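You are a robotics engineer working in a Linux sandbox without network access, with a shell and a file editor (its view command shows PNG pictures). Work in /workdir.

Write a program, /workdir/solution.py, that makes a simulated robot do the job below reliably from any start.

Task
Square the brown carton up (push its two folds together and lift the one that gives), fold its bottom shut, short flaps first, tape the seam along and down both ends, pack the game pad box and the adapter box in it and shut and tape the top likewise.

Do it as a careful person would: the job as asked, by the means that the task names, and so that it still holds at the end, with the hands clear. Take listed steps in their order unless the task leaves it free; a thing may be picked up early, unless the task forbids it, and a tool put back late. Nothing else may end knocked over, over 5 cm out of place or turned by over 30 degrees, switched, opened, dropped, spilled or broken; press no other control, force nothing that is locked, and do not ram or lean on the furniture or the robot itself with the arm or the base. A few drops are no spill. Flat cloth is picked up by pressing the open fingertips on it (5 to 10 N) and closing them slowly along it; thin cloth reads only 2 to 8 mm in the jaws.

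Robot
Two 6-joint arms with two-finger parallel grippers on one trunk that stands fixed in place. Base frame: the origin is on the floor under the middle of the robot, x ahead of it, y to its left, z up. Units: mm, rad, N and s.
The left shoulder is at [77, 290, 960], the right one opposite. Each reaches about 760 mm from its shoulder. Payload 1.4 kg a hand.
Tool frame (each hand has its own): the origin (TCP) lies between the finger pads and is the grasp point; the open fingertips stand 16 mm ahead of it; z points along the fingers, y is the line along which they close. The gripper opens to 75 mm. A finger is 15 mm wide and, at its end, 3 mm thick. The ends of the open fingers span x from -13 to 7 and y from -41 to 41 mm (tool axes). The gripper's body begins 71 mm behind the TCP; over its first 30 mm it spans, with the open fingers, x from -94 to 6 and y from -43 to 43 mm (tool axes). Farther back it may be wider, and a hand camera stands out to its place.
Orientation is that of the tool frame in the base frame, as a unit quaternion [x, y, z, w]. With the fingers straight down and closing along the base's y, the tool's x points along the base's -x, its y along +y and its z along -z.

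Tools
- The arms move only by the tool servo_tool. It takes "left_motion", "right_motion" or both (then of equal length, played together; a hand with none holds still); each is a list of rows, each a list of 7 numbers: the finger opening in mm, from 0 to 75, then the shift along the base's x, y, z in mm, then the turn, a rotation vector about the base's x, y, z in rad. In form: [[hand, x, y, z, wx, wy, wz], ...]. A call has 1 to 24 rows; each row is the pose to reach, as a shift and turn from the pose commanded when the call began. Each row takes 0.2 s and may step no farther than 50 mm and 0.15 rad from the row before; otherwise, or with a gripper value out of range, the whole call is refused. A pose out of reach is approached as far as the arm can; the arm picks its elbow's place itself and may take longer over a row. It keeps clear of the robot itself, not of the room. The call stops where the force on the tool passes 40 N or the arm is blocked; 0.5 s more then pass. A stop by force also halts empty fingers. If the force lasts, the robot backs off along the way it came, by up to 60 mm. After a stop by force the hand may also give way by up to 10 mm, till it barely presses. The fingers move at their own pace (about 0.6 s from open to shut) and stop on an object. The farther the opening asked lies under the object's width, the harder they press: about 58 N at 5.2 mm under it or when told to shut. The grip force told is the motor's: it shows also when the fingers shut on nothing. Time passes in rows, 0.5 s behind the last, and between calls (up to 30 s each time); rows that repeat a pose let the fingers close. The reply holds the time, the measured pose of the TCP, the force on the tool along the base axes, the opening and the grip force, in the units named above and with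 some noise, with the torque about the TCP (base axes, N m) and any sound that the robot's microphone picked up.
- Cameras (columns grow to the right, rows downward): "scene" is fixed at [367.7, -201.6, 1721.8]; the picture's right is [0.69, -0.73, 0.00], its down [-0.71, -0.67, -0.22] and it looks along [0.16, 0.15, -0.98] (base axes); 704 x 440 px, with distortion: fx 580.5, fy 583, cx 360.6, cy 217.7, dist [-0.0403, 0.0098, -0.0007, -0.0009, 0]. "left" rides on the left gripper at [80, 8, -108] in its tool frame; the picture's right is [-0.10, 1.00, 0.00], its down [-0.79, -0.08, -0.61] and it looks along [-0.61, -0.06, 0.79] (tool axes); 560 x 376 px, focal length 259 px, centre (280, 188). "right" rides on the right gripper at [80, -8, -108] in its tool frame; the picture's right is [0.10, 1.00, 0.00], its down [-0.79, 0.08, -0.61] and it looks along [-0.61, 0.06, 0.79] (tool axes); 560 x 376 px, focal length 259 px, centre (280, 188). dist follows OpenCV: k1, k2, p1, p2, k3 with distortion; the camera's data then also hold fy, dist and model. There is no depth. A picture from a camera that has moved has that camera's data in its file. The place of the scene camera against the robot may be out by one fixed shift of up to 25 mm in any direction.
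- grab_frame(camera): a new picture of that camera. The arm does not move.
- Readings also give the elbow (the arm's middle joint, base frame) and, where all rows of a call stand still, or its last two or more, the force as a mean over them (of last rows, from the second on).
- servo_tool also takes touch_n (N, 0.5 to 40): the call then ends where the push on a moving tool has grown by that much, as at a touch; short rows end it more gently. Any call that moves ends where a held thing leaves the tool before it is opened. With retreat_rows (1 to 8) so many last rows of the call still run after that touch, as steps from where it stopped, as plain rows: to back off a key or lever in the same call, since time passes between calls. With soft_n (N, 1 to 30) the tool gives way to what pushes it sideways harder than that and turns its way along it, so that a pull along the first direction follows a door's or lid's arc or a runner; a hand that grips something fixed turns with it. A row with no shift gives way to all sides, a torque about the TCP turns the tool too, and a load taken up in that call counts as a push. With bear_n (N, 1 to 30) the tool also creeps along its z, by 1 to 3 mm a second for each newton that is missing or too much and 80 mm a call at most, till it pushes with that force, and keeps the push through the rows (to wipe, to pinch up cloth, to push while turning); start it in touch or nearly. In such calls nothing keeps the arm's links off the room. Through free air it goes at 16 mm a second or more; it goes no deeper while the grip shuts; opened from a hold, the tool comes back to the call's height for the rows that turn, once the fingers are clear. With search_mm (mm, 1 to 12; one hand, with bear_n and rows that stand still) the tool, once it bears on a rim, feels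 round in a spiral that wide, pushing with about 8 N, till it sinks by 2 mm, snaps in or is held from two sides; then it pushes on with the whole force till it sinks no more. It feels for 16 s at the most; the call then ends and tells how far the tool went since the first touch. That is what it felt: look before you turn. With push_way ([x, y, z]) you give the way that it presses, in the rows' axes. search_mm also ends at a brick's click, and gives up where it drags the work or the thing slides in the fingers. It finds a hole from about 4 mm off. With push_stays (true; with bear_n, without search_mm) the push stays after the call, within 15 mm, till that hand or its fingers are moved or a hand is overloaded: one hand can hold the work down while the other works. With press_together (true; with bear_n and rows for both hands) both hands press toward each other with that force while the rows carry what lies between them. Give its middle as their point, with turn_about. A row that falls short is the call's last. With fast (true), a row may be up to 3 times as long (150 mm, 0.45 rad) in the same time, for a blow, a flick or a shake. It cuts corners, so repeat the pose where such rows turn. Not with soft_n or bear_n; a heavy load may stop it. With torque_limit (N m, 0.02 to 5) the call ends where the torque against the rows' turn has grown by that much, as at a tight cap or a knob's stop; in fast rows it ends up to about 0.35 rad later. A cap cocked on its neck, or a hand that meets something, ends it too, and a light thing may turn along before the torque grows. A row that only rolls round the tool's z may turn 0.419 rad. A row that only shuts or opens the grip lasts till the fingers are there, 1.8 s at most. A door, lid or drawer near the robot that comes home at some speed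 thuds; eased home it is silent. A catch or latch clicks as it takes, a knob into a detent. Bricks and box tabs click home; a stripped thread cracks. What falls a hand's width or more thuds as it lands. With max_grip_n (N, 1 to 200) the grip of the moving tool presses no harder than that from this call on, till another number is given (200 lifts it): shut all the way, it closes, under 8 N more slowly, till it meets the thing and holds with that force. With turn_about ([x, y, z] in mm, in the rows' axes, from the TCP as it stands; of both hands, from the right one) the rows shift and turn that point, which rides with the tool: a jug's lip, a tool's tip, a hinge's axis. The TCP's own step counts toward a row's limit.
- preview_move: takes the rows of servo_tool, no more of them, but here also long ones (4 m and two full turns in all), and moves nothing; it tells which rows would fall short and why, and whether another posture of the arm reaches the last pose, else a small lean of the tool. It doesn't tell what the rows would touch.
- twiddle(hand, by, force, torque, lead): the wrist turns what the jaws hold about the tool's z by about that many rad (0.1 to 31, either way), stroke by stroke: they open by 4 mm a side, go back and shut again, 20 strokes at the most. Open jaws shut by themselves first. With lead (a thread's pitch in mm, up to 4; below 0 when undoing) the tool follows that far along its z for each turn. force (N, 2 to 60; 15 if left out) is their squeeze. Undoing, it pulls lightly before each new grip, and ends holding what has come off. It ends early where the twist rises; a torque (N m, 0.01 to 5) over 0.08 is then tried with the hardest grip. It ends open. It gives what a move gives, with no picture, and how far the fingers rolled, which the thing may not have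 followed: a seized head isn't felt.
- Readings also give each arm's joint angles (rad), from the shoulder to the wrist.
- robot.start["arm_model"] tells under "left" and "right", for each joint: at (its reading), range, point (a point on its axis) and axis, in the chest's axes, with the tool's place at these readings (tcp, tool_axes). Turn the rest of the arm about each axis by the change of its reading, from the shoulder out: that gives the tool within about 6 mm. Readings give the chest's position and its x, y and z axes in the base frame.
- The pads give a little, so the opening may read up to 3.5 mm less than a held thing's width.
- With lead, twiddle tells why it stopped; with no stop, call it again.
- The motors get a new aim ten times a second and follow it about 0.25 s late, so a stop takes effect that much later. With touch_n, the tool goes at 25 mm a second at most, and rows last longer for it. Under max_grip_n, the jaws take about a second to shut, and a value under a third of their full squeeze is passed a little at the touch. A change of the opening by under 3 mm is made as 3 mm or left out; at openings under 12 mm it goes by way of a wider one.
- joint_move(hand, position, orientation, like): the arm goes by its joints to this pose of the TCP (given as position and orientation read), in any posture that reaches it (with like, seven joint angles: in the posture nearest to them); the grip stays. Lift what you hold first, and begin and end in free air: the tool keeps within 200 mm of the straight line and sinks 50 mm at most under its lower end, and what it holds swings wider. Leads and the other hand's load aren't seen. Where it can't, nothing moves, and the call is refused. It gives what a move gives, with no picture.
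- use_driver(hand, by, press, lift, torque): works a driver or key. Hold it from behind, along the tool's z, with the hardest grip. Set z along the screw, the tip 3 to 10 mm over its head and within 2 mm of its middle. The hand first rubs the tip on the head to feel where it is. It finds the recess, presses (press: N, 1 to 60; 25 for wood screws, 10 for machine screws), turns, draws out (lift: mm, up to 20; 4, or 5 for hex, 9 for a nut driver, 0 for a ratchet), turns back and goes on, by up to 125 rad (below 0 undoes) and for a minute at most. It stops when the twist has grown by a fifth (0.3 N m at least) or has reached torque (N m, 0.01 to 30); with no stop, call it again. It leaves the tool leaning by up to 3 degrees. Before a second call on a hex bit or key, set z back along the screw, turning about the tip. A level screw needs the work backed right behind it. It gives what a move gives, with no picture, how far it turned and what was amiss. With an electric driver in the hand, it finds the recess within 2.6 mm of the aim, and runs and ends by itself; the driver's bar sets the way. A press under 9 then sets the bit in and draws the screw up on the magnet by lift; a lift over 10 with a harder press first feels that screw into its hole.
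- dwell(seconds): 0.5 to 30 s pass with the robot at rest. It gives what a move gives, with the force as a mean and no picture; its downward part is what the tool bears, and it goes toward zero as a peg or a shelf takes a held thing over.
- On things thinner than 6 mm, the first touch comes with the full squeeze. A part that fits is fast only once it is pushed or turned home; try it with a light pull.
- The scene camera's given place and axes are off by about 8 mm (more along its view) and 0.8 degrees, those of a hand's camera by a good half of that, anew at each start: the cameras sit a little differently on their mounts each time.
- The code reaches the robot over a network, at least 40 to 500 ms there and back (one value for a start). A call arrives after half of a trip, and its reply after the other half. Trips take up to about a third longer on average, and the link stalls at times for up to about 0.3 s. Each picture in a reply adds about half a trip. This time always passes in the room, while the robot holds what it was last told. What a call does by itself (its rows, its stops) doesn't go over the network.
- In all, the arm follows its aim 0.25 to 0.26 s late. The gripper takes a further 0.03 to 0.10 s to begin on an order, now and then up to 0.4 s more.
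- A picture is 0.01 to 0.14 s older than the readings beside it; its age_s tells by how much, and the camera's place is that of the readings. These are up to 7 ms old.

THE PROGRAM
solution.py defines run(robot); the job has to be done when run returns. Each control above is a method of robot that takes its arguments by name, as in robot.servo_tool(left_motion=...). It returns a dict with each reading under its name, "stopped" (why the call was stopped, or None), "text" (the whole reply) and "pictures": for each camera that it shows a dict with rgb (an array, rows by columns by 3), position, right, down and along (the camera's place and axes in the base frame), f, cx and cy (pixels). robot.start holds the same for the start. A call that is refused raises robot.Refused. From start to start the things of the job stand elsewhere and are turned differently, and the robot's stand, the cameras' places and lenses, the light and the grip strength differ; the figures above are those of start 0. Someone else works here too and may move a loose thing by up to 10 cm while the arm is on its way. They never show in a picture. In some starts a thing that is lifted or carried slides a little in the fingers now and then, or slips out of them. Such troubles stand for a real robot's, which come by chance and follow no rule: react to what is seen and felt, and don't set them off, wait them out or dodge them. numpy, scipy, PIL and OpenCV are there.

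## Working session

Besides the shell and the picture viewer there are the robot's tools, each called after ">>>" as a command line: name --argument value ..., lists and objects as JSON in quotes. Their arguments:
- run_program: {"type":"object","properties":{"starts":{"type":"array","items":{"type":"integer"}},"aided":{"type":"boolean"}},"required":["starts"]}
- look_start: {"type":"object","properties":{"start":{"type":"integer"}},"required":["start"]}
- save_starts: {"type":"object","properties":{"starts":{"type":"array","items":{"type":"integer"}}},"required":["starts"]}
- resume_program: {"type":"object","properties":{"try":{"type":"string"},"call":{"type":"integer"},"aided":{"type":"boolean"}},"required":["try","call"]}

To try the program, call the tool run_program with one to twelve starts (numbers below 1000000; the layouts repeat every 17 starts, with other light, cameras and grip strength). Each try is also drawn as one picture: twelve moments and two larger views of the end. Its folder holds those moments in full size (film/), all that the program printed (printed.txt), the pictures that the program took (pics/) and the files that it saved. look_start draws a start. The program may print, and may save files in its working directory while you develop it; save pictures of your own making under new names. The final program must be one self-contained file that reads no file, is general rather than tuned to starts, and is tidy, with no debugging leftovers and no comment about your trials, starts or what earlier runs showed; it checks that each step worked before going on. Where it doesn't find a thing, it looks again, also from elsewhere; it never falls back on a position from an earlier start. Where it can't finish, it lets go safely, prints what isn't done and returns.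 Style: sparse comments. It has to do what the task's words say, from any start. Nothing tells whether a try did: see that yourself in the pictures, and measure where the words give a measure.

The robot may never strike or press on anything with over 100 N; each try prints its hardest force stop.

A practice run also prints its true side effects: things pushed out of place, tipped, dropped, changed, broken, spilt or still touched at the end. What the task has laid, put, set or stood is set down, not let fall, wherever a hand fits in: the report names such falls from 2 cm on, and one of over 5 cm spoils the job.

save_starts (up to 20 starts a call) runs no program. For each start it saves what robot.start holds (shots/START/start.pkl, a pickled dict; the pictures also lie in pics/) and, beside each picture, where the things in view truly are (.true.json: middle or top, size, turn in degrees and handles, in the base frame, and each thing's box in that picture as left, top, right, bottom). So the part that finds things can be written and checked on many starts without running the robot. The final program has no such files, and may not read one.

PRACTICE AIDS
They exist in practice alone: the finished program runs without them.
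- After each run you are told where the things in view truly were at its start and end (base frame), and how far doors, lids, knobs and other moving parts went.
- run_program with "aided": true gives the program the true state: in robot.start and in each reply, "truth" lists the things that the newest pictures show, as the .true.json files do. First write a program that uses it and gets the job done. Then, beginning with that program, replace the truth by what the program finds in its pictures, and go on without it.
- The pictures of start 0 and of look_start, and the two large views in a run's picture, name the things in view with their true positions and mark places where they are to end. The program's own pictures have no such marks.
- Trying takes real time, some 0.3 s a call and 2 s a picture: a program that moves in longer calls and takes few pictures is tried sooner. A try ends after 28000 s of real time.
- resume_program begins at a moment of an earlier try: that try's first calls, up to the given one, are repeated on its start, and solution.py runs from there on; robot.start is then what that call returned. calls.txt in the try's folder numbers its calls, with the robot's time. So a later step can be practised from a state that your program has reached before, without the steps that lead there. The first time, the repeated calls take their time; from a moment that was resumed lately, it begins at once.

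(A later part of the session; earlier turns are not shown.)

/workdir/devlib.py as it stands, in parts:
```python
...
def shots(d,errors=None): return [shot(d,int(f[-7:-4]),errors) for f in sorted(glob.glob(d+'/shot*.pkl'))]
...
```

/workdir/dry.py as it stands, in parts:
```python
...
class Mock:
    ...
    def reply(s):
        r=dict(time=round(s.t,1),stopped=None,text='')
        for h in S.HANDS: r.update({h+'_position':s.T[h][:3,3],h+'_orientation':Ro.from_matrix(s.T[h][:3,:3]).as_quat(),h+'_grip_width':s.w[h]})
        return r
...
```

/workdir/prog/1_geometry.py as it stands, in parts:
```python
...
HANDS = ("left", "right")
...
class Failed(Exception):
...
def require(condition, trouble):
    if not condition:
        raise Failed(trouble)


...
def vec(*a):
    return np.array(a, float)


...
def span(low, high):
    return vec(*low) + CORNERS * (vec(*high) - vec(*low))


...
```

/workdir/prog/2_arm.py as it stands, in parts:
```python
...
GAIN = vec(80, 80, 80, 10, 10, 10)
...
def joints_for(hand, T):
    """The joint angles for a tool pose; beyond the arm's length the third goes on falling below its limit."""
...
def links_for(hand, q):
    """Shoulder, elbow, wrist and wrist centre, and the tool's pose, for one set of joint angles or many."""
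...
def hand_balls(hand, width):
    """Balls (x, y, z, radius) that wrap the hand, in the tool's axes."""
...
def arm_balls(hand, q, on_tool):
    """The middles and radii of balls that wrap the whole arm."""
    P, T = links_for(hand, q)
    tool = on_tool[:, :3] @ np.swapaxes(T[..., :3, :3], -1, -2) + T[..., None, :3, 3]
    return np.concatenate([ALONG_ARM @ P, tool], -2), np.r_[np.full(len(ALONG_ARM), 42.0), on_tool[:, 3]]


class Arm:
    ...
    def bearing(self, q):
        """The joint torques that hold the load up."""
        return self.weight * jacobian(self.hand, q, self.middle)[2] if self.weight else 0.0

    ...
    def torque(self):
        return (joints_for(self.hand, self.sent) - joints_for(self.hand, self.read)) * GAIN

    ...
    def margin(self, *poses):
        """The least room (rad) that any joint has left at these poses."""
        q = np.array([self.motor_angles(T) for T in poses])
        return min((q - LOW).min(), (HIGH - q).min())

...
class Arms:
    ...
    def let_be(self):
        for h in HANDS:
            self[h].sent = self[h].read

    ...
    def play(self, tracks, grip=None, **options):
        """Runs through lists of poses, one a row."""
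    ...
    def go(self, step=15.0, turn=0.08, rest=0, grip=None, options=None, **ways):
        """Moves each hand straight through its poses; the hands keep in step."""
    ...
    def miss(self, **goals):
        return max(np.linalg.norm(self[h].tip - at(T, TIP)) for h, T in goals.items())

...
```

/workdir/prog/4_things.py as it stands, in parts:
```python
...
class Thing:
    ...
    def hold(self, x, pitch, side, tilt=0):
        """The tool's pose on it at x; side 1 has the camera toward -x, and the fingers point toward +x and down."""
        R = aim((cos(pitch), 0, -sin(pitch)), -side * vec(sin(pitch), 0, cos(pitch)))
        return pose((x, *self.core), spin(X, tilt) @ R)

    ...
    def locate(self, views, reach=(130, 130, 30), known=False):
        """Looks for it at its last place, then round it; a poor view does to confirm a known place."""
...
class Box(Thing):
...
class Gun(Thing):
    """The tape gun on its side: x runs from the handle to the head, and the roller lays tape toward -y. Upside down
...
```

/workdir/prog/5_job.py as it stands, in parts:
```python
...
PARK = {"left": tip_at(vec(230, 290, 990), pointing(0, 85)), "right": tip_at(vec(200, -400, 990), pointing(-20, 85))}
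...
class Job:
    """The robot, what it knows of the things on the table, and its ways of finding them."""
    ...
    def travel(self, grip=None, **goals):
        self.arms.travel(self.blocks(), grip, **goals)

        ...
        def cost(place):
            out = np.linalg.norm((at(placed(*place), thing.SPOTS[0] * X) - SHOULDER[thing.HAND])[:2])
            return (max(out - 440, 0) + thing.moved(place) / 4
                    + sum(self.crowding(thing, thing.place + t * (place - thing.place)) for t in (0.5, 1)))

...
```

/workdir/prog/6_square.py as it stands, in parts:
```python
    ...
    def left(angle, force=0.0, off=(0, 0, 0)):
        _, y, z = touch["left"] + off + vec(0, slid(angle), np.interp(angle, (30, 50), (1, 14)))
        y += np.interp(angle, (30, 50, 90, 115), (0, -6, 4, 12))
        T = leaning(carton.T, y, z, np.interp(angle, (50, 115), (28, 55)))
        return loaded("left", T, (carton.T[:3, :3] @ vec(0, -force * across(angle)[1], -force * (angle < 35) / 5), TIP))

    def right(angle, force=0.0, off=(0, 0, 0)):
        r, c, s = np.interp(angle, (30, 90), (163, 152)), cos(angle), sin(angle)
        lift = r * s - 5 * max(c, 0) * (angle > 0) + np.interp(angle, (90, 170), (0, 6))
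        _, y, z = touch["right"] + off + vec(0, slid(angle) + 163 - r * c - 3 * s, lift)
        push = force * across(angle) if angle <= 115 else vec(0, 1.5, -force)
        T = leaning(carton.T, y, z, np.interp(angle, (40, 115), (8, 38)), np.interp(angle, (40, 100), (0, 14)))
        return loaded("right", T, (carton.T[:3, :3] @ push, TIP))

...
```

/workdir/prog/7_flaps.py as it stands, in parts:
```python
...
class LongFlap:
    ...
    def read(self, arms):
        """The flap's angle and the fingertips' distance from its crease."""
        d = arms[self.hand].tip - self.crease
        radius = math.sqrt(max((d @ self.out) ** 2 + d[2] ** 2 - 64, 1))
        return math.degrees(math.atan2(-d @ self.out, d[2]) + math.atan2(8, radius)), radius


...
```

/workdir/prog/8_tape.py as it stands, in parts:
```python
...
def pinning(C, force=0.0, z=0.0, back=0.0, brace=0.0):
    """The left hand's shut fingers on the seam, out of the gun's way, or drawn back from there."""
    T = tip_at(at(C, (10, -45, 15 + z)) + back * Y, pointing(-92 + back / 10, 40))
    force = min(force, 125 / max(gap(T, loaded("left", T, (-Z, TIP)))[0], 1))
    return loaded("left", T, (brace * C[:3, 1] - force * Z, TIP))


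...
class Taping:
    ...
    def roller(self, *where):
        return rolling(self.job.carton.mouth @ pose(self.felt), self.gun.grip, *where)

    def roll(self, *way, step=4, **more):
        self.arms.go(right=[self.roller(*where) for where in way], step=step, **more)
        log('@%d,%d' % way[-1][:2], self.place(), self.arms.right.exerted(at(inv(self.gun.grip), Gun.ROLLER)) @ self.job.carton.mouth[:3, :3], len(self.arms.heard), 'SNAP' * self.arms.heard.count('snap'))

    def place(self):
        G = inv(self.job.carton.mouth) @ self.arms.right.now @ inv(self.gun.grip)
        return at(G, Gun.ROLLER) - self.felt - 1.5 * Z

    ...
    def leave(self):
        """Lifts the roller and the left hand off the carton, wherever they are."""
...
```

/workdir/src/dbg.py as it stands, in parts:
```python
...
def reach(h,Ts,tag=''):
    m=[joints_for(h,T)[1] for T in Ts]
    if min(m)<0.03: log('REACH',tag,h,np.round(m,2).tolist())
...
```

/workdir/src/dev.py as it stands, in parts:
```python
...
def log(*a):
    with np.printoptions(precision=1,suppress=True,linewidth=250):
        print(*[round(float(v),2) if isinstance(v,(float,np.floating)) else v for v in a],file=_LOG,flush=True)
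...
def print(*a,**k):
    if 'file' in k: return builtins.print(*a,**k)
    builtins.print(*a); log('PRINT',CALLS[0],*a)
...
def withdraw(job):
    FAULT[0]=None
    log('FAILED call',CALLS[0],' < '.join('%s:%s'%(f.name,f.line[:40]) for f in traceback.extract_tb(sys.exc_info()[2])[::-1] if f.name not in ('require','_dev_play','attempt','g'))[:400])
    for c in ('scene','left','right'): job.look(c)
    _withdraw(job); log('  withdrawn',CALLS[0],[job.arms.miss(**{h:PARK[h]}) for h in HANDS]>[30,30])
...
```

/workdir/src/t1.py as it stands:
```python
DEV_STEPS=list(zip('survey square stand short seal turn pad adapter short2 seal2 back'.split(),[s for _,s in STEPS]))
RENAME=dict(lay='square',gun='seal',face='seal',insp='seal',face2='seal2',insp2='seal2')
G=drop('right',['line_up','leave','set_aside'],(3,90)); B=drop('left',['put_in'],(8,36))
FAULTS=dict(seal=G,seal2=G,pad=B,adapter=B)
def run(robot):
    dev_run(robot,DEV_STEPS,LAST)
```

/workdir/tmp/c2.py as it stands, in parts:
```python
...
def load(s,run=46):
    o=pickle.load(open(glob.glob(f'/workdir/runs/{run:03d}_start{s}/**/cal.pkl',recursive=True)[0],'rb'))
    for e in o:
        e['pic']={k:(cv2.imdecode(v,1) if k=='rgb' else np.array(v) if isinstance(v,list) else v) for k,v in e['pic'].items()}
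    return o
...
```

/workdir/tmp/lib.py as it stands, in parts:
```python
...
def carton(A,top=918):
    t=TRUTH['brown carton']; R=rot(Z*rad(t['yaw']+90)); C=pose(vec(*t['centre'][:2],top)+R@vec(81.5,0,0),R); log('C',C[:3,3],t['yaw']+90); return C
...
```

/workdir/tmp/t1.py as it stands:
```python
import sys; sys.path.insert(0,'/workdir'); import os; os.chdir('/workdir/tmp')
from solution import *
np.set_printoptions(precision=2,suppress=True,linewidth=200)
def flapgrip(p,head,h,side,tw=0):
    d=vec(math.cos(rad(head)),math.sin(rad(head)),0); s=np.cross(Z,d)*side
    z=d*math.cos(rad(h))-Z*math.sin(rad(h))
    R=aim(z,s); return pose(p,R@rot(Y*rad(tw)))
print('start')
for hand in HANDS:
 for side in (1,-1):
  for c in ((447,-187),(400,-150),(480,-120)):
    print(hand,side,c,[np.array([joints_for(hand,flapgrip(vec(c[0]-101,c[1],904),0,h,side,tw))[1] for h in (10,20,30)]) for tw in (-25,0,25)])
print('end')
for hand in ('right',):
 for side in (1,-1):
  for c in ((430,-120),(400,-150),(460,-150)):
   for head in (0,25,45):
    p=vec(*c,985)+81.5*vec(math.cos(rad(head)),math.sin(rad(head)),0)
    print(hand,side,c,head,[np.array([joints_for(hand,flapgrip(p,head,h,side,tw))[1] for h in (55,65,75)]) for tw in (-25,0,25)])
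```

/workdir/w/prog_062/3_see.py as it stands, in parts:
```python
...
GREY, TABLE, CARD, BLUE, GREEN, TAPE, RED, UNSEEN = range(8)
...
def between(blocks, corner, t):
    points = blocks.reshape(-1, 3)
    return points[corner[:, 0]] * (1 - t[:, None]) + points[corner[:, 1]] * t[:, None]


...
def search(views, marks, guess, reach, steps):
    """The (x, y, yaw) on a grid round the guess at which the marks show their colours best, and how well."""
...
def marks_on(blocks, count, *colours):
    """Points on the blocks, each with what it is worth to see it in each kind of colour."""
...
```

```bash
cd /workdir; cp -r prog w/prog_063; ./ed <<'E'
sub('1','import math\n','import math\nimport re\n')
sub('2','''            stopped = reply["stopped"] or ("out of reach" if "out of reach" in reply["text"] else None)
            if stopped:
                self.let_be()
                raise Failed(f"the move was stopped ({stopped})")
            for h, track in tracks.items():
                self[h].sent = track[i:i + 24][-1]
''','''            if reply["stopped"]:
                self.let_be()
                raise Failed(f"the move was stopped ({reply['stopped']})")
            short = re.search(r"out of reach.*?row (\\d+)", reply["text"])
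            for h, track in tracks.items():
                self[h].sent = track[i:i + (int(short[1]) if short else 24)][-1]
            require(not short, "a hand has fallen short of its goal")
''')
sub('2','''    def room(self, hand, q, blocks, width=None):''','''    def recentre(self, hand):
        """Finds out in free air what pose the robot holds as commanded; after a stop it may not be the one read."""
        arm, q, lags = self[hand], joints_for(hand, self[hand].aim), []
        for way in (0.04, -0.04):
            self.play({hand: [links_for(hand, q + way)[1]] * 2 + [links_for(hand, q)[1]] * 2})
            lags.append((arm.torque() - arm.bearing(q)) / GAIN)
        arm.sent = links_for(hand, joints_for(hand, arm.sent) - np.mean(lags, 0))[1]
        log('   recentre', hand, (arm.aim - links_for(hand, q)[1])[:3, 3], (arm.now - arm.aim)[:3, 3])

    def room(self, hand, q, blocks, width=None):''')
sub('2','own.min(-1)) - 8], -1)','own.min(-1)) - 12], -1)')
sub('2','''            if all((self.room(hand, q[k::4], blocks, width) >= need[k::4]).all() for k in (1, 0, 2, 3)[:len(q)]):
                best, shortest = q, length[-1]''','''            if (all((self.room(hand, q[k::4], blocks, width) >= need[k::4]).all() for k in (1, 0, 2, 3)[:len(q)])
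                    and self[hand].margin(*links_for(hand, q)[1]) > -0.1):
                best, shortest = q, length[-1]''')
between('8','    def leave(self):','def tape_seam','''    def leave(self):
        """Lifts the roller and the left hand off the carton, wherever they are."""
        C, (_, y, z) = self.job.carton.mouth, self.place()
        if self.arms.right.width < 12:
            return
        if z < 0:
            self.roll((math.copysign(132, y), z + 3, self.lean), step=6)
        if self.arms.miss(left=pinning(C)) < 45:
            self.arms.go(left=[pinning(C), pinning(C, 0, 30, 70), pinning(C, 0, 50, 170)])
        if z < 0:
            y = math.copysign(160, y)
            self.roll((y, z + 10, min(self.lean, 30)), step=8)
        self.roll((y, 55, 25), (min(y, 60), 70, 20), step=15)


''')
sub('8','''        self.job, self.arms, self.gun, self.felt = job, job.arms, job.gun, np.zeros(3)''','''        self.job, self.arms, self.gun, self.felt, self.lean = job, job.arms, job.gun, np.zeros(3), 20''')
sub('8','''        self.arms.go(right=[self.roller(*where) for where in way], step=step, **more)
''','''        self.lean = way[-1][2]
        self.arms.go(right=[self.roller(*where) for where in way], step=step, **more)
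''')
sub('a','''        job.travel({h: 75 for h in HANDS if not arms[h].held}, **PARK)
''','''        job.travel({h: 75 for h in HANDS if not arms[h].held}, **PARK)
        for h in HANDS:
            arms.recentre(h)
''')
sub('a','''        try:
            step(job)
''','''        try:
            require(not (job.left.held or job.right.held), "a hand is not free")
            step(job)
''')
between('4','class Box(Thing):','class Gun(','''class Box(Thing):
    LOST, SQUEEZE, HAND, SPOTS = (260, 260, 90), 15, "left", (0, -25, 25)
    label_up = True

    def __init__(self, name, place, size, colour):
        super().__init__(name, place)
        self.size, self.colour = vec(*size), colour

    @property
    def width(self):
        return self.size[1]

    @property
    def core(self):
        return 0, self.size[2] - 4

    def grips(self):
        shift = 14 + self.size[0] / 11
        return [self.hold(-side * shift, 90 - side * lean, side) for lean in (0, 6) for side in (1, -1)]

    def fell(self, x, y):
        super().fell(x, y)
        flat = np.sort(self.size)[::-1]
        self.maybe = [{"size": size, "label_up": up} for size, up in ((flat, True), (flat, False), (flat[[0, 2, 1]], False))]

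    def top(self, low, high):
        return span((*low, 1), (*high, 1.005)) * self.size

    def hull(self):
        return span((-0.5, -0.5, 0), (0.5, 0.5, 1))[None] * self.size

    def balls(self):
        return np.array([(k * (self.size[0] / 2 - 28), 0, 24, 36) for k in (-1, 0, 1)])

    def parts(self, shape):
        label = self.top((-0.4, -0.41), (0.4, 0.41))[None], [GREY], [self.colour, TABLE]
        return [(self.hull(), [self.colour], [TABLE, CARD])] + [label] * self.label_up

    def marks(self, shape):
        ends = [self.top((0.42 * s, -0.5), (0.49 * s, 0.5)) for s in (-1, 1)]
        middle = marks_on([self.top((-0.37, -0.36), (0.37, 0.36))], 20, GREY if self.label_up else self.colour)
        return np.vstack([marks_on(ends, 30, self.colour), middle])


''')
sub('5','''        require(abs(arm.width - thing.width) < 5, f"the {thing.name} is not between''','''        require(abs(arm.width - thing.width) < 8, f"the {thing.name} is not between''')
sub('5','''        require(abs(arm.width - thing.width) < 5, f"the {thing.name} has slipped''','''        require(abs(arm.width - thing.width) < 8, f"the {thing.name} has slipped''')
sub('5','''        log('   easiest', best[1], best[0] - cost(*best[1]))
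''','''        log('   easiest', best[1], best[0] - cost(*best[1]))
        require(best[0] - cost(*best[1]) < 1.2, "the hands have no room for their work")
''')
E
./p <<'E'
for d,name,c0,k in (('063_start107','adapter box',0,1),('063_start103','game pad box',382,0)):
    V=shots('runs/'+d); n=0
    for i,v in enumerate(V):
        t=v.truth.get(name)
        if t and abs(t.get('tilt') or 0)>60 and v.s['call']>c0 and v.camera=='scene' and n<4:
            n+=1; b=Job.__new__(Job); b=[Box("game pad box", (440, 170, 0), (135, 56, 40), BLUE),Box("adapter box", (440, 230, 0), (90, 55, 50), GREEN)][k]
            b.fell(t['centre'][0]-70,t['centre'][1]-90); L=log; log=lambda *a:0
            views=[v]+([V[i-1]] if V[i-1].camera=='left' else [])
            ok=b.locate(views); log=L; log(d,i,len(views),ok,b.place,b.size,b.label_up,t['centre'],t['yaw'])
E
```

```text
   locate adapter box ['scene', 'left'] [350.  60.   0.] shown 0.4 bare 0.15 unsure [ 3.4 12.   6. ] 2
   locate adapter box ['scene', 'left'] [390. -70.   0.] shown 0.4 bare 0.0 unsure [12. 12.  6.] 0
   locate adapter box ['scene', 'left'] [350.  60.   0.] shown 0.0 bare 0.23 unsure [12. 12.  6.] 0
   locate adapter box ['scene', 'left'] [404.7 151.6 -92.4] shown 0.72 bare 0.35 unsure [2.3 2.4 3.6] 15
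   locate adapter box ['scene', 'left'] [350.  60.   0.] shown 0.0 bare 0.24 unsure [12. 12.  6.] 0
   locate adapter box ['scene', 'left'] [406.1 151.7 -95.4] shown 0.68 bare 0.4 unsure [2.  2.2 3.3] 15
063_start107 130 2 False [350.  60.   0.] [90. 55. 50.] True [420.0, 150.0, 767.0] -158.0
   locate adapter box ['scene'] [350.  60.   0.] shown 0.0 bare 0.92 unsure [12. 12.  6.] 0
   locate adapter box ['scene'] [147.  60.  -0.] shown 0.4 bare 0.43 unsure [ 1.7 12.   4.7] 8
   locate adapter box ['scene'] [350.  60.   0.] shown 0.0 bare 0.92 unsure [12. 12.  6.] 0
   locate adapter box ['scene'] [404.5 152.   81.6] shown 0.68 bare 0.29 unsure [1.9 2.5 3.4] 14
   locate adapter box ['scene'] [350.  60.   0.] shown 0.0 bare 0.92 unsure [12. 12.  6.] 0
   locate adapter box ['scene'] [406.1 151.   82.4] shown 0.82 bare 0.18 unsure [2.  2.  3.3] 19
063_start107 133 1 False [350.  60.   0.] [90. 55. 50.] True [420.0, 150.0, 767.0] -158.0
   locate adapter box ['scene', 'left'] [355.8  65.8  -0.8] shown 0.4 bare 0.47 unsure [2.6 4.3 5. ] 6
   locate adapter box ['scene', 'left'] [390. -50.  48.] shown 0.4 bare 0.0 unsure [12. 12.  6.] 0
   locate adapter box ['scene', 'left'] [346.2  60.    0.3] shown 0.12 bare 0.71 unsure [ 3.2 12.   5.9] 1
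   locate adapter box ['scene', 'left'] [404.3 152.2 -92.8] shown 0.78 bare 0.22 unsure [2.4 1.2 3.2] 27
   locate adapter box ['scene', 'left'] [350.   56.9  -0.2] shown 0.1 bare 0.66 unsure [12.   3.2  6. ] 1
   locate adapter box ['scene', 'left'] [404.4 148.7  81. ] shown 0.78 bare 0.27 unsure [1.8 1.3 2.8] 24
063_start107 135 2 False [350.  60.   0.] [90. 55. 50.] True [420.0, 150.0, 767.0] -158.0
   locate adapter box ['scene'] [354.9  67.7   0.9] shown 0.4 bare 0.29 unsure [2.8 3.3 4.2] 8
   locate adapter box ['scene'] [340.1 118.1 -10.7] shown 0.46 bare 0.26 unsure [2.4 3.3 5.6] 8
   locate adapter box ['scene'] [350.  60.   0.] shown 0.0 bare 1.0 unsure [12. 12.  6.] 0
   locate adapter box ['scene'] [404.1 152.3 -92.9] shown 0.76 bare 0.24 unsure [2.3 1.7 3.6] 18
   locate adapter box ['scene'] [350.  60.   0.] shown 0.0 bare 1.0 unsure [12. 12.  6.] 0
   locate adapter box ['scene'] [406.5 152.1  83.2] shown 0.76 bare 0.24 unsure [1.9 1.7 3.1] 19
063_start107 136 1 False [350.  60.   0.] [90. 55. 50.] True [420.0, 150.0, 767.0] -158.0
   locate game pad box ['scene', 'left'] [530.  -98.6  -1. ] shown 0.24 bare 0.39 unsure [12.   4.4  5.4] 8
   locate game pad box ['scene', 'left'] [791.8 -40.3  81.1] shown 0.4 bare 0.16 unsure [ 2.1 11.9  1.8] 20
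   locate game pad box ['scene', 'left'] [ 530. -100.    0.] shown 0.0 bare 0.52 unsure [12. 12.  6.] 0
   locate game pad box ['scene', 'left'] [595.    2.1  -8.3] shown 0.68 bare 0.5 unsure [1.7 1.2 1.7] 21
   locate game pad box ['scene', 'left'] [ 530. -100.    0.] shown 0.0 bare 0.57 unsure [12. 12.  6.] 0
   locate game pad box ['scene', 'left'] [591.7  -2.5  -8.4] shown 0.98 bare 0.12 unsure [2.1 1.1 1.4] 25
063_start103 102 2 False [ 530. -100.    0.] [135.  56.  40.] True [600.0, -10.0, 768.0] 35.0
   locate game pad box ['scene'] [ 530. -100.    0.] shown 0.0 bare 0.54 unsure [12. 12.  6.] 0
   locate game pad box ['scene'] [276.3  30.2 -88.9] shown 0.4 bare 0.17 unsure [ 1.  12.   1.7] 22
   locate game pad box ['scene'] [ 530. -100.    0.] shown 0.0 bare 0.54 unsure [12. 12.  6.] 0
   locate game pad box ['scene'] [595.2   2.1  -8.3] shown 0.66 bare 0.21 unsure [1.7 1.2 1.7] 21
   locate game pad box ['scene'] [ 530. -100.    0.] shown 0.0 bare 0.54 unsure [12. 12.  6.] 0
   locate game pad box ['scene'] [591.3  -2.4  -8.3] shown 0.98 bare 0.02 unsure [2.  1.2 1.4] 25
063_start103 105 1 True [591.3  -2.4  -8.3] [135.  40.  56.] False [600.0, -10.0, 768.0] 35.0
   locate game pad box ['scene', 'left'] [ 530. -100.    0.] shown 0.0 bare 0.29 unsure [12. 12.  6.] 0
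   locate game pad box ['scene', 'left'] [ 781.5 -108.8   81.6] shown 0.4 bare 0.06 unsure [ 2.  11.9  1.9] 20
   locate game pad box ['scene', 'left'] [ 530. -100.    0.] shown 0.0 bare 0.29 unsure [12. 12.  6.] 0
   locate game pad box ['scene', 'left'] [595.1   2.2  -8.1] shown 0.66 bare 0.11 unsure [1.6 1.2 1.7] 21
   locate game pad box ['scene', 'left'] [ 530. -100.    0.] shown 0.0 bare 0.3 unsure [12. 12.  6.] 0
   locate game pad box ['scene', 'left'] [590.9  -2.2  -8.3] shown 1.0 bare 0.03 unsure [1.9 1.1 1.3] 27
063_start103 107 2 True [590.9  -2.2  -8.3] [135.  40.  56.] False [600.0, -10.0, 768.0] 35.0
   locate game pad box ['scene'] [ 530. -100.    0.] shown 0.0 bare 0.64 unsure [12. 12.  6.] 0
   locate game pad box ['scene'] [ 400. -110.  -18.] shown 0.4 bare 0.0 unsure [12. 12.  6.] 0
   locate game pad box ['scene'] [ 530. -100.    0.] shown 0.0 bare 0.64 unsure [12. 12.  6.] 0
   locate game pad box ['scene'] [595.2   2.2  -8.3] shown 0.66 bare 0.21 unsure [1.7 1.2 1.7] 21
   locate game pad box ['scene'] [ 530. -100.    0.] shown 0.0 bare 0.66 unsure [12. 12.  6.] 0
   locate game pad box ['scene'] [591.6  -2.3  -8.4] shown 0.98 bare 0.02 unsure [2.1 1.1 1.4] 24
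063_start103 108 1 False [ 530. -100.    0.] [135.  56.  40.] True [600.0, -10.0, 768.0] 35.0
```

```bash
cd /workdir; ./ed <<'E'
sub('4','''        label = self.top((-0.4, -0.41), (0.4, 0.41))[None], [GREY], [self.colour, TABLE]
        return [(self.hull(), [self.colour], [TABLE, CARD])] + [label] * self.label_up
''','''        if not self.label_up:
            return [(self.hull(), [self.colour, GREY], [TABLE, CARD])]
        return [(self.hull(), [self.colour], [TABLE, CARD]),
                (self.top((-0.4, -0.41), (0.4, 0.41))[None], [GREY], [self.colour, TABLE])]
''')
sub('4','key=lambda f: f[1] * f[3])','key=lambda f: (f[1] + 5) * f[3])')
sub('4','self.glimpse = other.place if matches >= 20 else None','self.glimpse = other.place if matches >= 20 or shown > 0.45 else None')
E
./p <<'E' | grep -v locate
for d,name,c0,k in (('063_start107','adapter box',0,1),('063_start103','game pad box',382,0)):
    V=shots('runs/'+d); n=0
    for i,v in enumerate(V):
        t=v.truth.get(name)
        if t and abs(t.get('tilt') or 0)>60 and v.s['call']>c0 and v.camera=='scene' and n<7:
            n+=1; b=Job.__new__(Job); b=[Box("game pad box", (440, 170, 0), (135, 56, 40), BLUE),Box("adapter box", (440, 230, 0), (90, 55, 50), GREEN)][k]
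            b.fell(t['centre'][0]-70,t['centre'][1]-90); L=log; log=lambda *a:0
            views=[v]+([V[i-1]] if V[i-1].camera=='left' else [])
            ok=b.locate(views); log=L; log(d,i,len(views),ok,b.place,b.size,b.label_up,b.glimpse)
E
```

```text
063_start107 130 2 False [350.  60.   0.] [90. 55. 50.] True None
063_start107 133 1 False [350.  60.   0.] [90. 55. 50.] True [405.9 150.3  82.8]
063_start107 135 2 True [405.6 147.9  82.8] [90. 50. 55.] False [405.6 147.9  82.8]
063_start107 136 1 False [350.  60.   0.] [90. 55. 50.] True [406.1 152.2  83.6]
063_start107 138 2 True [405.8 151.1  82.9] [90. 50. 55.] False [405.8 151.1  82.9]
063_start107 140 2 True [403.6 147.8  83. ] [90. 50. 55.] False [403.6 147.8  83. ]
063_start107 142 2 False [350.  60.   0.] [90. 55. 50.] True [405.8 151.2  84.6]
063_start103 102 2 False [ 530. -100.    0.] [135.  56.  40.] True [591.8  -2.5  -8.4]
063_start103 105 1 True [591.3  -2.5  -8.5] [135.  40.  56.] False [591.3  -2.5  -8.5]
063_start103 107 2 True [590.8  -2.3  -8.4] [135.  40.  56.] False [590.8  -2.3  -8.4]
063_start103 108 1 False [ 530. -100.    0.] [135.  56.  40.] True [591.6  -2.3  -8.4]
063_start103 110 2 True [590.6  -2.3  -8.7] [135.  40.  56.] False [590.6  -2.3  -8.7]
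063_start103 112 2 True [590.8  -1.6  -8. ] [135.  40.  56.] False [590.8  -1.6  -8. ]
063_start103 114 2 True [590.7  -2.1  -9.2] [135.  40.  56.] False [590.7  -2.1  -9.2]
```

```bash
cd /workdir; sed -i 's/^FAULTS=.*/FAULTS={}/' src/t1.py; cat mk; ./mk back; (for l in 1 2 7 11; do ./dr square back $l > tmp/dr$l.txt 2>&1 & done; wait); tail -n 6 tmp/dr{1,2,7,11}.txt | cut -c1-170
```

```text
#!/bin/bash
# mk LAST: dev build that stops after step LAST
cd /workdir; cat prog/*.py src/dev.py src/t1.py > solution.py; echo "LAST='$1'" >> solution.py; python3 -m py_compile solution.py
==> tmp/dr1.txt <==
# 1 t=716 calls=305 == square|!! game pad box 9 left -3.09|!! game pad box 10 left -0.82|!! game pad box 11 left 2.63|!! game pad box 14 left 2.57

==> tmp/dr2.txt <==
# 2 t=743 calls=315 == square|!! game pad box 15 left -0.46|== seal2|!! room 272 right -6.73|!! room 273 right -2.81

==> tmp/dr7.txt <==
# 7 t=732 calls=312 == square|!! game pad box 9 left -2.49|!! game pad box 10 left -0.61|== seal|!! arms 105 31.55|== seal2|!! arms 259 32.35

==> tmp/dr11.txt <==
Traceback (most recent call last):
  File "/workdir/dry.py", line 60, in <module>
    else: S.thaw(job,LAY[int(spec)])
                     ~~~^^^^^^^^^^^
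KeyError: 11
```

```bash
cd /workdir; grep -n "arms" dry.py | head; ./p <<'E'
def clear(L,R,wl,wr):
    B={'left':arm_balls('left',joints_for('left',L),hand_balls('left',wl)),'right':arm_balls('right',joints_for('right',R),hand_balls('right',wr))}
    d=np.linalg.norm(B['left'][0][:,None]-B['right'][0],axis=-1)-B['left'][1][:,None]-B['right'][1]
    i,j=np.unravel_index(d.argmin(),d.shape); return round(d.min()),int(i),int(j)
R={r['call']:r for r in pickle.load(open('runs/063_start109/rec.pkl','rb'))}
print(clear(R[232]['left']['aim'],R[233]['right']['aim'],0,22),clear(R[233]['left']['now'],R[233]['right']['now'],0,22))
R={r['call']:r for r in pickle.load(open('runs/063_start100/rec.pkl','rb'))}
print(clear(R[249]['left']['aim'],R[249]['right']['aim'],75,55))
for d in sorted(glob.glob('runs/06[123]_*')):
    R=pickle.load(open(d+'/rec.pkl','rb'))
    c=sorted((clear(r['left']['aim'],r['right']['aim'],r['left']['w'],r['right']['w']),r['call']) for r in R); print(d[5:],c[:2],end='; ')
E
V=1 ./dr square seal 7 | grep -B3 -A2 "arms 105" | cut -c1-200
```

```text
25:        j=s.job; Bs={h:j.arms[h].balls(np.array([S.joints_for(h,T) for T in tr[h][:n]]),s.w[h]) for h in S.HANDS}
26:        nb={h:len(Bs[h][1])-len(j.arms[h].load) for h in S.HANDS}
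28:        if apart<35: S.log('   !! arms',S.CALLS[0],apart)
50:    m=JOB[0].arms[h].margin(_loaded(h,T,*a,**k))
61:    for h in S.HANDS: m.T[h]=job.arms[h].read=job.arms[h].sent; m.w[h]=job.arms[h].width
(70, 8, 21) (66, 9, 21)
(55, 29, 19)
061_start35 [((49, 21, 30), 422), ((49, 21, 41), 93)]; 061_start52 [((51, 21, 41), 93), ((52, 21, 30), 211)]; 061_start53 [((48, 21, 30), 411), ((52, 21, 30), 198)]; 061_start56 [((43, 31, 33), 199), ((43, 31, 33), 200)]; 061_start59 [((51, 21, 41), 73), ((52, 21, 30), 197)]; 061_start61 [((49, 21, 30), 384), ((50, 21, 41), 73)]; 061_start63 [((49, 21, 30), 403), ((51, 21, 41), 73)]; 061_start64 [((47, 21, 41), 77), ((49, 21, 30), 390)]; 062_start52 [((49, 8, 21), 241), ((50, 21, 41), 95)]; 062_start57 [((49, 21, 30), 405), ((49, 21, 41), 76)]; 062_start59 [((49, 21, 30), 393), ((51, 21, 41), 72)]; 062_start60 [((49, 21, 41), 84), ((52, 21, 30), 209)]; 062_start62 [((48, 21, 41), 72), ((49, 21, 30), 383)]; 062_start65 [((45, 8, 21), 207), ((49, 21, 41), 65)]; 062_start66 [((49, 21, 30), 378), ((50, 31, 33), 168)]; 062_start67 [((47, 21, 41), 65), ((52, 21, 30), 176)]; 063_start100 [((46, 31, 33), 171), ((46, 31, 33), 172)]; 063_start101 [((48, 31, 33), 175), ((50, 31, 33), 174)]; 063_start102 [((52, 21, 30), 204), ((52, 21, 41), 72)]; 063_start103 [((48, 21, 30), 710), ((49, 21, 30), 594)]; 063_start104 [((51, 21, 30), 221), ((53, 8, 21), 268)]; 063_start105 [((47, 21, 41), 97), ((49, 21, 30), 538)]; 063_start106 [((47, 21, 41), 73), ((53, 21, 30), 189)]; 063_start107 [((46, 31, 33), 191), ((46, 31, 33), 192)]; 063_start108 [((49, 21, 41), 76), ((51, 8, 21), 234)]; 063_start109 [((49, 21, 30), 466), ((52, 21, 30), 194)]; 
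```

```bash
cd /workdir; sed -n 15,40p dry.py; V=1 ./dr square seal 7 | tr '|' '\n' | grep -B3 -A2 "arms 1" | cut -c1-200
```

```text
        s.n+=1; tr={h:[s.T[h]]*24 for h in S.HANDS}; n=0
        for h in S.HANDS:
            rows=k.get(h+'_motion')
            if rows is None: continue
            Ts=[S.pose(s.T[h][:3,3]+r[1:4],S.rot(r[4:])@s.T[h][:3,:3]) for r in rows]; n=len(Ts); tr[h]=Ts
            s.T[h]=Ts[-1]; s.w[h]=rows[-1][0]
            if s.w[h]==0:
                f=[x.name for x in traceback.extract_stack()]
                s.w[h]=3 if 'pinch' in f else (24 if h=='right' else 55.5) if 'lift' in f else s.held.get(h,0)
            s.held[h]=s.w[h] if rows[-1][0]==0 else 0
        j=s.job; Bs={h:j.arms[h].balls(np.array([S.joints_for(h,T) for T in tr[h][:n]]),s.w[h]) for h in S.HANDS}
        nb={h:len(Bs[h][1])-len(j.arms[h].load) for h in S.HANDS}
        apart=(np.linalg.norm(Bs['left'][0][:,:nb['left'],None]-Bs['right'][0][:,None,:nb['right']],axis=-1)-Bs['left'][1][:nb['left'],None]-Bs['right'][1][:nb['right']]).min()
        if apart<35: S.log('   !! arms',S.CALLS[0],apart)
        for h in S.HANDS:
            if h+'_motion' not in k: continue
            m,r=Bs[h]; body=(S.distances(m[:,12:nb[h]],S.BODY)-r[12:nb[h]]).min()
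            if body<10: S.log('   !! body',S.CALLS[0],h,body)
            for name,b in [('room',j.room[1:])]+[(t.name,t.blocks()) for t in (j.gun,*j.boxes) if t.on_table and not any(x.name in ('lift','lay') or (x.name=='put_in' and t in j.boxes) for x in traceback.extract_stack())]:
                c=(S.distances(m,b)-r).min()
                if c<3: S.log('   !!',name,S.CALLS[0],h,c)
        s.t+=0.5+0.2*n; return s.reply()
    def dwell(s,seconds): s.t+=seconds; return s.reply()
S.Job.look=lambda s,c:c
S.Arm.torque=lambda s:np.zeros(6)
def _locate(s,*a,**k):
```

>>> run_program --starts '[110,111,112,113,114,115,116,117,118,119,120,121]' --aided true

```text
start 110: the program ran to its end; ended at 1170 s after 500 calls; force stops 0; side effects: none; picture: runs/064_start110/film.png
truly, at the start (base frame, mm): brown carton middle [405.0, -14.0, 742.0], turned -104.0 degrees; game pad box middle [450.0, 175.0, 760.0], turned -90.0 degrees; brown carton inside top [362.0, -3.0, 823.0], turned -104.0 degrees; adapter box middle [449.0, 257.0, 765.0], turned -82.0 degrees; brown carton left bottom flap middle [328.0, 36.0, 748.0], turned to 0.0 degrees (shut 90.0, open 0.0); brown carton front bottom flap middle [317.0, 8.0, 742.0], turned to 0.0 degrees (shut 90.0, open 0.0); brown carton back bottom flap middle [278.0, -147.0, 751.0], turned to 0.0 degrees (shut 90.0, open 0.0); brown carton left wall middle [413.0, 15.0, 748.0], turned to 2.0 degrees (shut 90.0, open 0.0); brown carton back wall middle [366.0, -169.0, 751.0], turned to 178.0 degrees (shut 90.0, open 0.0); brown carton left top flap middle [497.0, -6.0, 748.0], turned to 0.0 degrees (shut 90.0, open 0.0); brown carton front top flap middle [494.0, -36.0, 742.0], turned to 0.0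 degrees (shut 90.0, open 0.0); brown carton back top flap middle [455.0, -191.0, 751.0], turned to 0.0 degrees (shut 90.0, open 0.0)
truly, at the end (base frame, mm): brown carton middle [467.0, -12.0, 792.0], turned -31.0 degrees; red tape gun middle [435.0, -449.0, 769.0], turned 6.0 degrees; brown carton back wall middle [389.0, -156.0, 792.0], turned to 92.4 degrees (shut 90.0, open 0.0); brown carton back top flap middle [409.0, -121.0, 843.0], turned to 90.2 degrees (shut 90.0, open 0.0); brown carton left wall middle [332.0, -27.0, 792.0], turned to 87.6 degrees (shut 90.0, open 0.0); brown carton left top flap middle [368.0, -46.0, 839.0], turned to 90.0 degrees (shut 90.0, open 0.0); brown carton front top flap middle [446.0, -47.0, 843.0], turned to 90.3 degrees (shut 90.0, open 0.0); brown carton right top flap middle [488.0, -122.0, 838.0], turned to 91.9 degrees (shut 90.0, open 0.0); brown carton left bottom flap middle [368.0, -46.0, 745.0], turned to 89.7 degrees (shut 90.0, open 0.0)
truly, parts that move: brown carton left bottom flap turns from 90 (shut) to 0 (open) degrees: 0 at the start, -0.1 to 152.3 on the way, 89.7 at the end; brown carton front bottom flap turns from 90 (shut) to 0 (open) degrees: 0 at the start, -2.8 to 90.3 on the way, 90 at the end; brown carton back bottom flap turns from 90 (shut) to 0 (open) degrees: 0 at the start, -6.3 to 90.4 on the way, 90 at the end; brown carton left wall turns from 90 (shut) to 0 (open) degrees: 2 at the start, 2 to 135 on the way, 87.6 at the end; brown carton back wall turns from 90 (shut) to 0 (open) degrees: 178 at the start, 45 to 178 on the way, 92.4 at the end; brown carton left top flap turns from 90 (shut) to 0 (open) degrees: 0 at the start, 0 to 106.9 on the way, 90 at the end; brown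 carton front top flap turns from 90 (shut) to 0 (open) degrees: 0 at the start, 0 to 90.3 on the way, 90.3 at the end; brown carton back top flap turns from 90 (shut) to 0 (open) degrees: 0 at the start, -4.6 to 90.3 on the way, 90.2 at the end

start 111: the program ran to its end; ended at 1027 s after 488 calls; force stops 0; side effects: none; picture: runs/064_start111/film.png
truly, at the start (base frame, mm): brown carton middle [410.0, -25.0, 742.0], turned -99.0 degrees; game pad box middle [435.0, 152.0, 760.0], turned -93.0 degrees; brown carton inside top [366.0, -18.0, 823.0], turned -99.0 degrees; adapter box middle [466.0, 243.0, 765.0], turned -80.0 degrees; brown carton left bottom flap middle [329.0, 19.0, 748.0], turned to 0.0 degrees (shut 90.0, open 0.0); brown carton left wall middle [415.0, 5.0, 748.0], turned to 2.0 degrees (shut 90.0, open 0.0); brown carton front bottom flap middle [320.0, -10.0, 742.0], turned to 0.0 degrees (shut 90.0, open 0.0); red tape gun middle [453.0, -519.0, 769.0], turned 8.0 degrees; brown carton left top flap middle [501.0, -9.0, 748.0], turned to 0.0 degrees (shut 90.0, open 0.0); brown carton front top flap middle [500.0, -40.0, 742.0], turned to 0.0 degrees (shut 90.0, open 0.0); brown carton right bottom flap middle [293.0, -198.0, 745.0], turned to -0.0 degrees (shut 90.0, open 0.0); brown carton right wall middle [379.0, -213.0, 745.0], turned to 2.0 degrees (shut 90.0, open 0.0); brown carton back bottom flap middle [294.0, -168.0, 751.0], turned to 0.0 degrees (shut 90.0, open 0.0); brown carton back wall middle [384.0, -183.0, 751.0], turned to 178.0 degrees (shut 90.0, open 0.0); brown carton back top flap middle [474.0, -198.0, 751.0], turned to 0.0 degrees (shut 90.0, open 0.0)
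truly, at the end (base frame, mm): brown carton middle [472.0, -8.0, 792.0], turned -30.0 degrees; red tape gun middle [450.0, -519.0, 769.0], turned 8.0 degrees; brown carton back wall middle [396.0, -153.0, 792.0], turned to 92.4 degrees (shut 90.0, open 0.0); brown carton back top flap middle [416.0, -118.0, 843.0], turned to 90.2 degrees (shut 90.0, open 0.0); brown carton left wall middle [337.0, -25.0, 792.0], turned to 87.6 degrees (shut 90.0, open 0.0); brown carton left top flap middle [373.0, -43.0, 839.0], turned to 90.0 degrees (shut 90.0, open 0.0); brown carton front top flap middle [452.0, -43.0, 843.0], turned to 90.3 degrees (shut 90.0, open 0.0); brown carton right top flap middle [495.0, -117.0, 838.0], turned to 91.9 degrees (shut 90.0, open 0.0)
truly, parts that move: brown carton left bottom flap turns from 90 (shut) to 0 (open) degrees: 0 at the start, -0.1 to 152.5 on the way, 89.7 at the end; brown carton left wall turns from 90 (shut) to 0 (open) degrees: 2 at the start, 2 to 135 on the way, 87.6 at the end; brown carton front bottom flap turns from 90 (shut) to 0 (open) degrees: 0 at the start, -2.8 to 90.4 on the way, 90 at the end; brown carton left top flap turns from 90 (shut) to 0 (open) degrees: 0 at the start, 0 to 107.2 on the way, 90 at the end; brown carton front top flap turns from 90 (shut) to 0 (open) degrees: 0 at the start, 0 to 90.3 on the way, 90.3 at the end; brown carton right bottom flap turns from 90 (shut) to 0 (open) degrees: -0 at the start, -0 to 152.2 on the way, 89.7 at the end; brown carton right wall turns from 90 (shut) to 0 (open) degrees: 2 at the start, 2 to 92.6 on the way, 87.6 at the end; brown carton back bottom flap turns from 90 (shut) to 0 (open) degrees: 0 at the start, -5.2 to 90.4 on the way, 90 at the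 end

start 112: the program ran to its end; ended at 351 s after 198 calls; force stops 2, the hardest at 40 N; side effects: none; picture: runs/064_start112/film.png
truly, at the start (base frame, mm): brown carton middle [428.0, -19.0, 742.0], turned -100.0 degrees; game pad box middle [473.0, 203.0, 760.0], turned -90.0 degrees; brown carton inside top [384.0, -12.0, 823.0], turned -100.0 degrees; adapter box middle [413.0, 302.0, 765.0], turned -92.0 degrees; red tape gun middle [421.0, -470.0, 769.0], turned 0.0 degrees; brown carton left bottom flap middle [347.0, 25.0, 748.0], turned to 0.0 degrees (shut 90.0, open 0.0); brown carton front bottom flap middle [338.0, -4.0, 742.0], turned to 0.0 degrees (shut 90.0, open 0.0); brown carton left wall middle [433.0, 10.0, 748.0], turned to 2.0 degrees (shut 90.0, open 0.0); brown carton right bottom flap middle [310.0, -192.0, 745.0], turned to -0.0 degrees (shut 90.0, open 0.0); brown carton right wall middle [396.0, -207.0, 745.0], turned to 2.0 degrees (shut 90.0, open 0.0); brown carton back bottom flap middle [311.0, -162.0, 751.0], turned to 0.0 degrees (shut 90.0, open 0.0); brown carton back wall middle [401.0, -177.0, 751.0], turned to 178.0 degrees (shut 90.0, open 0.0); brown carton left top flap middle [519.0, -4.0, 748.0], turned to 0.0 degrees (shut 90.0, open 0.0); brown carton front top flap middle [518.0, -35.0, 742.0], turned to 0.0 degrees (shut 90.0, open 0.0); brown carton back top flap middle [491.0, -192.0, 751.0], turned to 0.0 degrees (shut 90.0, open 0.0)
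truly, at the end (base frame, mm): brown carton middle [436.0, -5.0, 742.0], turned -92.0 degrees; game pad box middle [473.0, 203.0, 760.0], turned -90.0 degrees; brown carton inside top [391.0, -4.0, 824.0], turned -92.0 degrees; adapter box middle [413.0, 302.0, 765.0], turned -92.0 degrees; red tape gun middle [421.0, -470.0, 769.0], turned 0.0 degrees; brown carton right bottom flap middle [342.0, -189.0, 766.0], turned to -0.1 degrees (shut 90.0, open 0.0); brown carton back bottom flap middle [339.0, -154.0, 794.0], turned to 0.2 degrees (shut 90.0, open 0.0); brown carton left bottom flap middle [350.0, 32.0, 770.0], turned to -0.0 degrees (shut 90.0, open 0.0); brown carton right wall middle [429.0, -192.0, 766.0], turned to 17.5 degrees (shut 90.0, open 0.0); brown carton back wall middle [431.0, -158.0, 794.0], turned to 162.5 degrees (shut 90.0, open 0.0); brown carton left wall middle [437.0, 29.0, 770.0], turned to 17.5 degrees (shut 90.0, open 0.0); brown carton front bottom flap middle [344.0, -2.0, 742.0], turned to 0.1 degrees (shut 90.0, open 0.0)
truly, parts that move: brown carton left bottom flap turns from 90 (shut) to 0 (open) degrees: 0 at the start, -0.1 to 0 on the way, -0 at the end; brown carton front bottom flap turns from 90 (shut) to 0 (open) degrees: 0 at the start, 0 to 1 on the way, 0.1 at the end; brown carton left wall turns from 90 (shut) to 0 (open) degrees: 2 at the start, 2 to 135 on the way, 17.5 at the end; brown carton right bottom flap turns from 90 (shut) to 0 (open) degrees: -0 at the start, -0.1 to -0 on the way, -0.1 at the end; brown carton right wall turns from 90 (shut) to 0 (open) degrees: 2 at the start, 2 to 135 on the way, 17.5 at the end; brown carton back bottom flap turns from 90 (shut) to 0 (open) degrees: 0 at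 the start, 0 to 0.2 on the way, 0.2 at the end; brown carton back wall turns from 90 (shut) to 0 (open) degrees: 178 at the start, 45 to 178 on the way, 162.5 at the end; brown carton left top flap turns from 90 (shut) to 0 (open) degrees: 0 at the start, 0 to 2.7 on the way, 0.1 at the end
Trying to square: the walls do not stand square.
Trying to square: the move was stopped (stopped in row 9 (left hand): the force on the tool passed its limit at 40 N (the readings are from after the stop); the commanded pose is now the measured one).
Trying to square: the carton has been moved.
Trying to square: the move was stopped (stopped in row 12 (left hand): the force on the tool passed its limit at 40 N (the readings are from after the stop); the commanded pose is now the measured one).
Trying to square: the fold does not lift.

start 113: the program ran to its end; ended at 1109 s after 567 calls; force stops 0; side effects: none; picture: runs/064_start113/film.png
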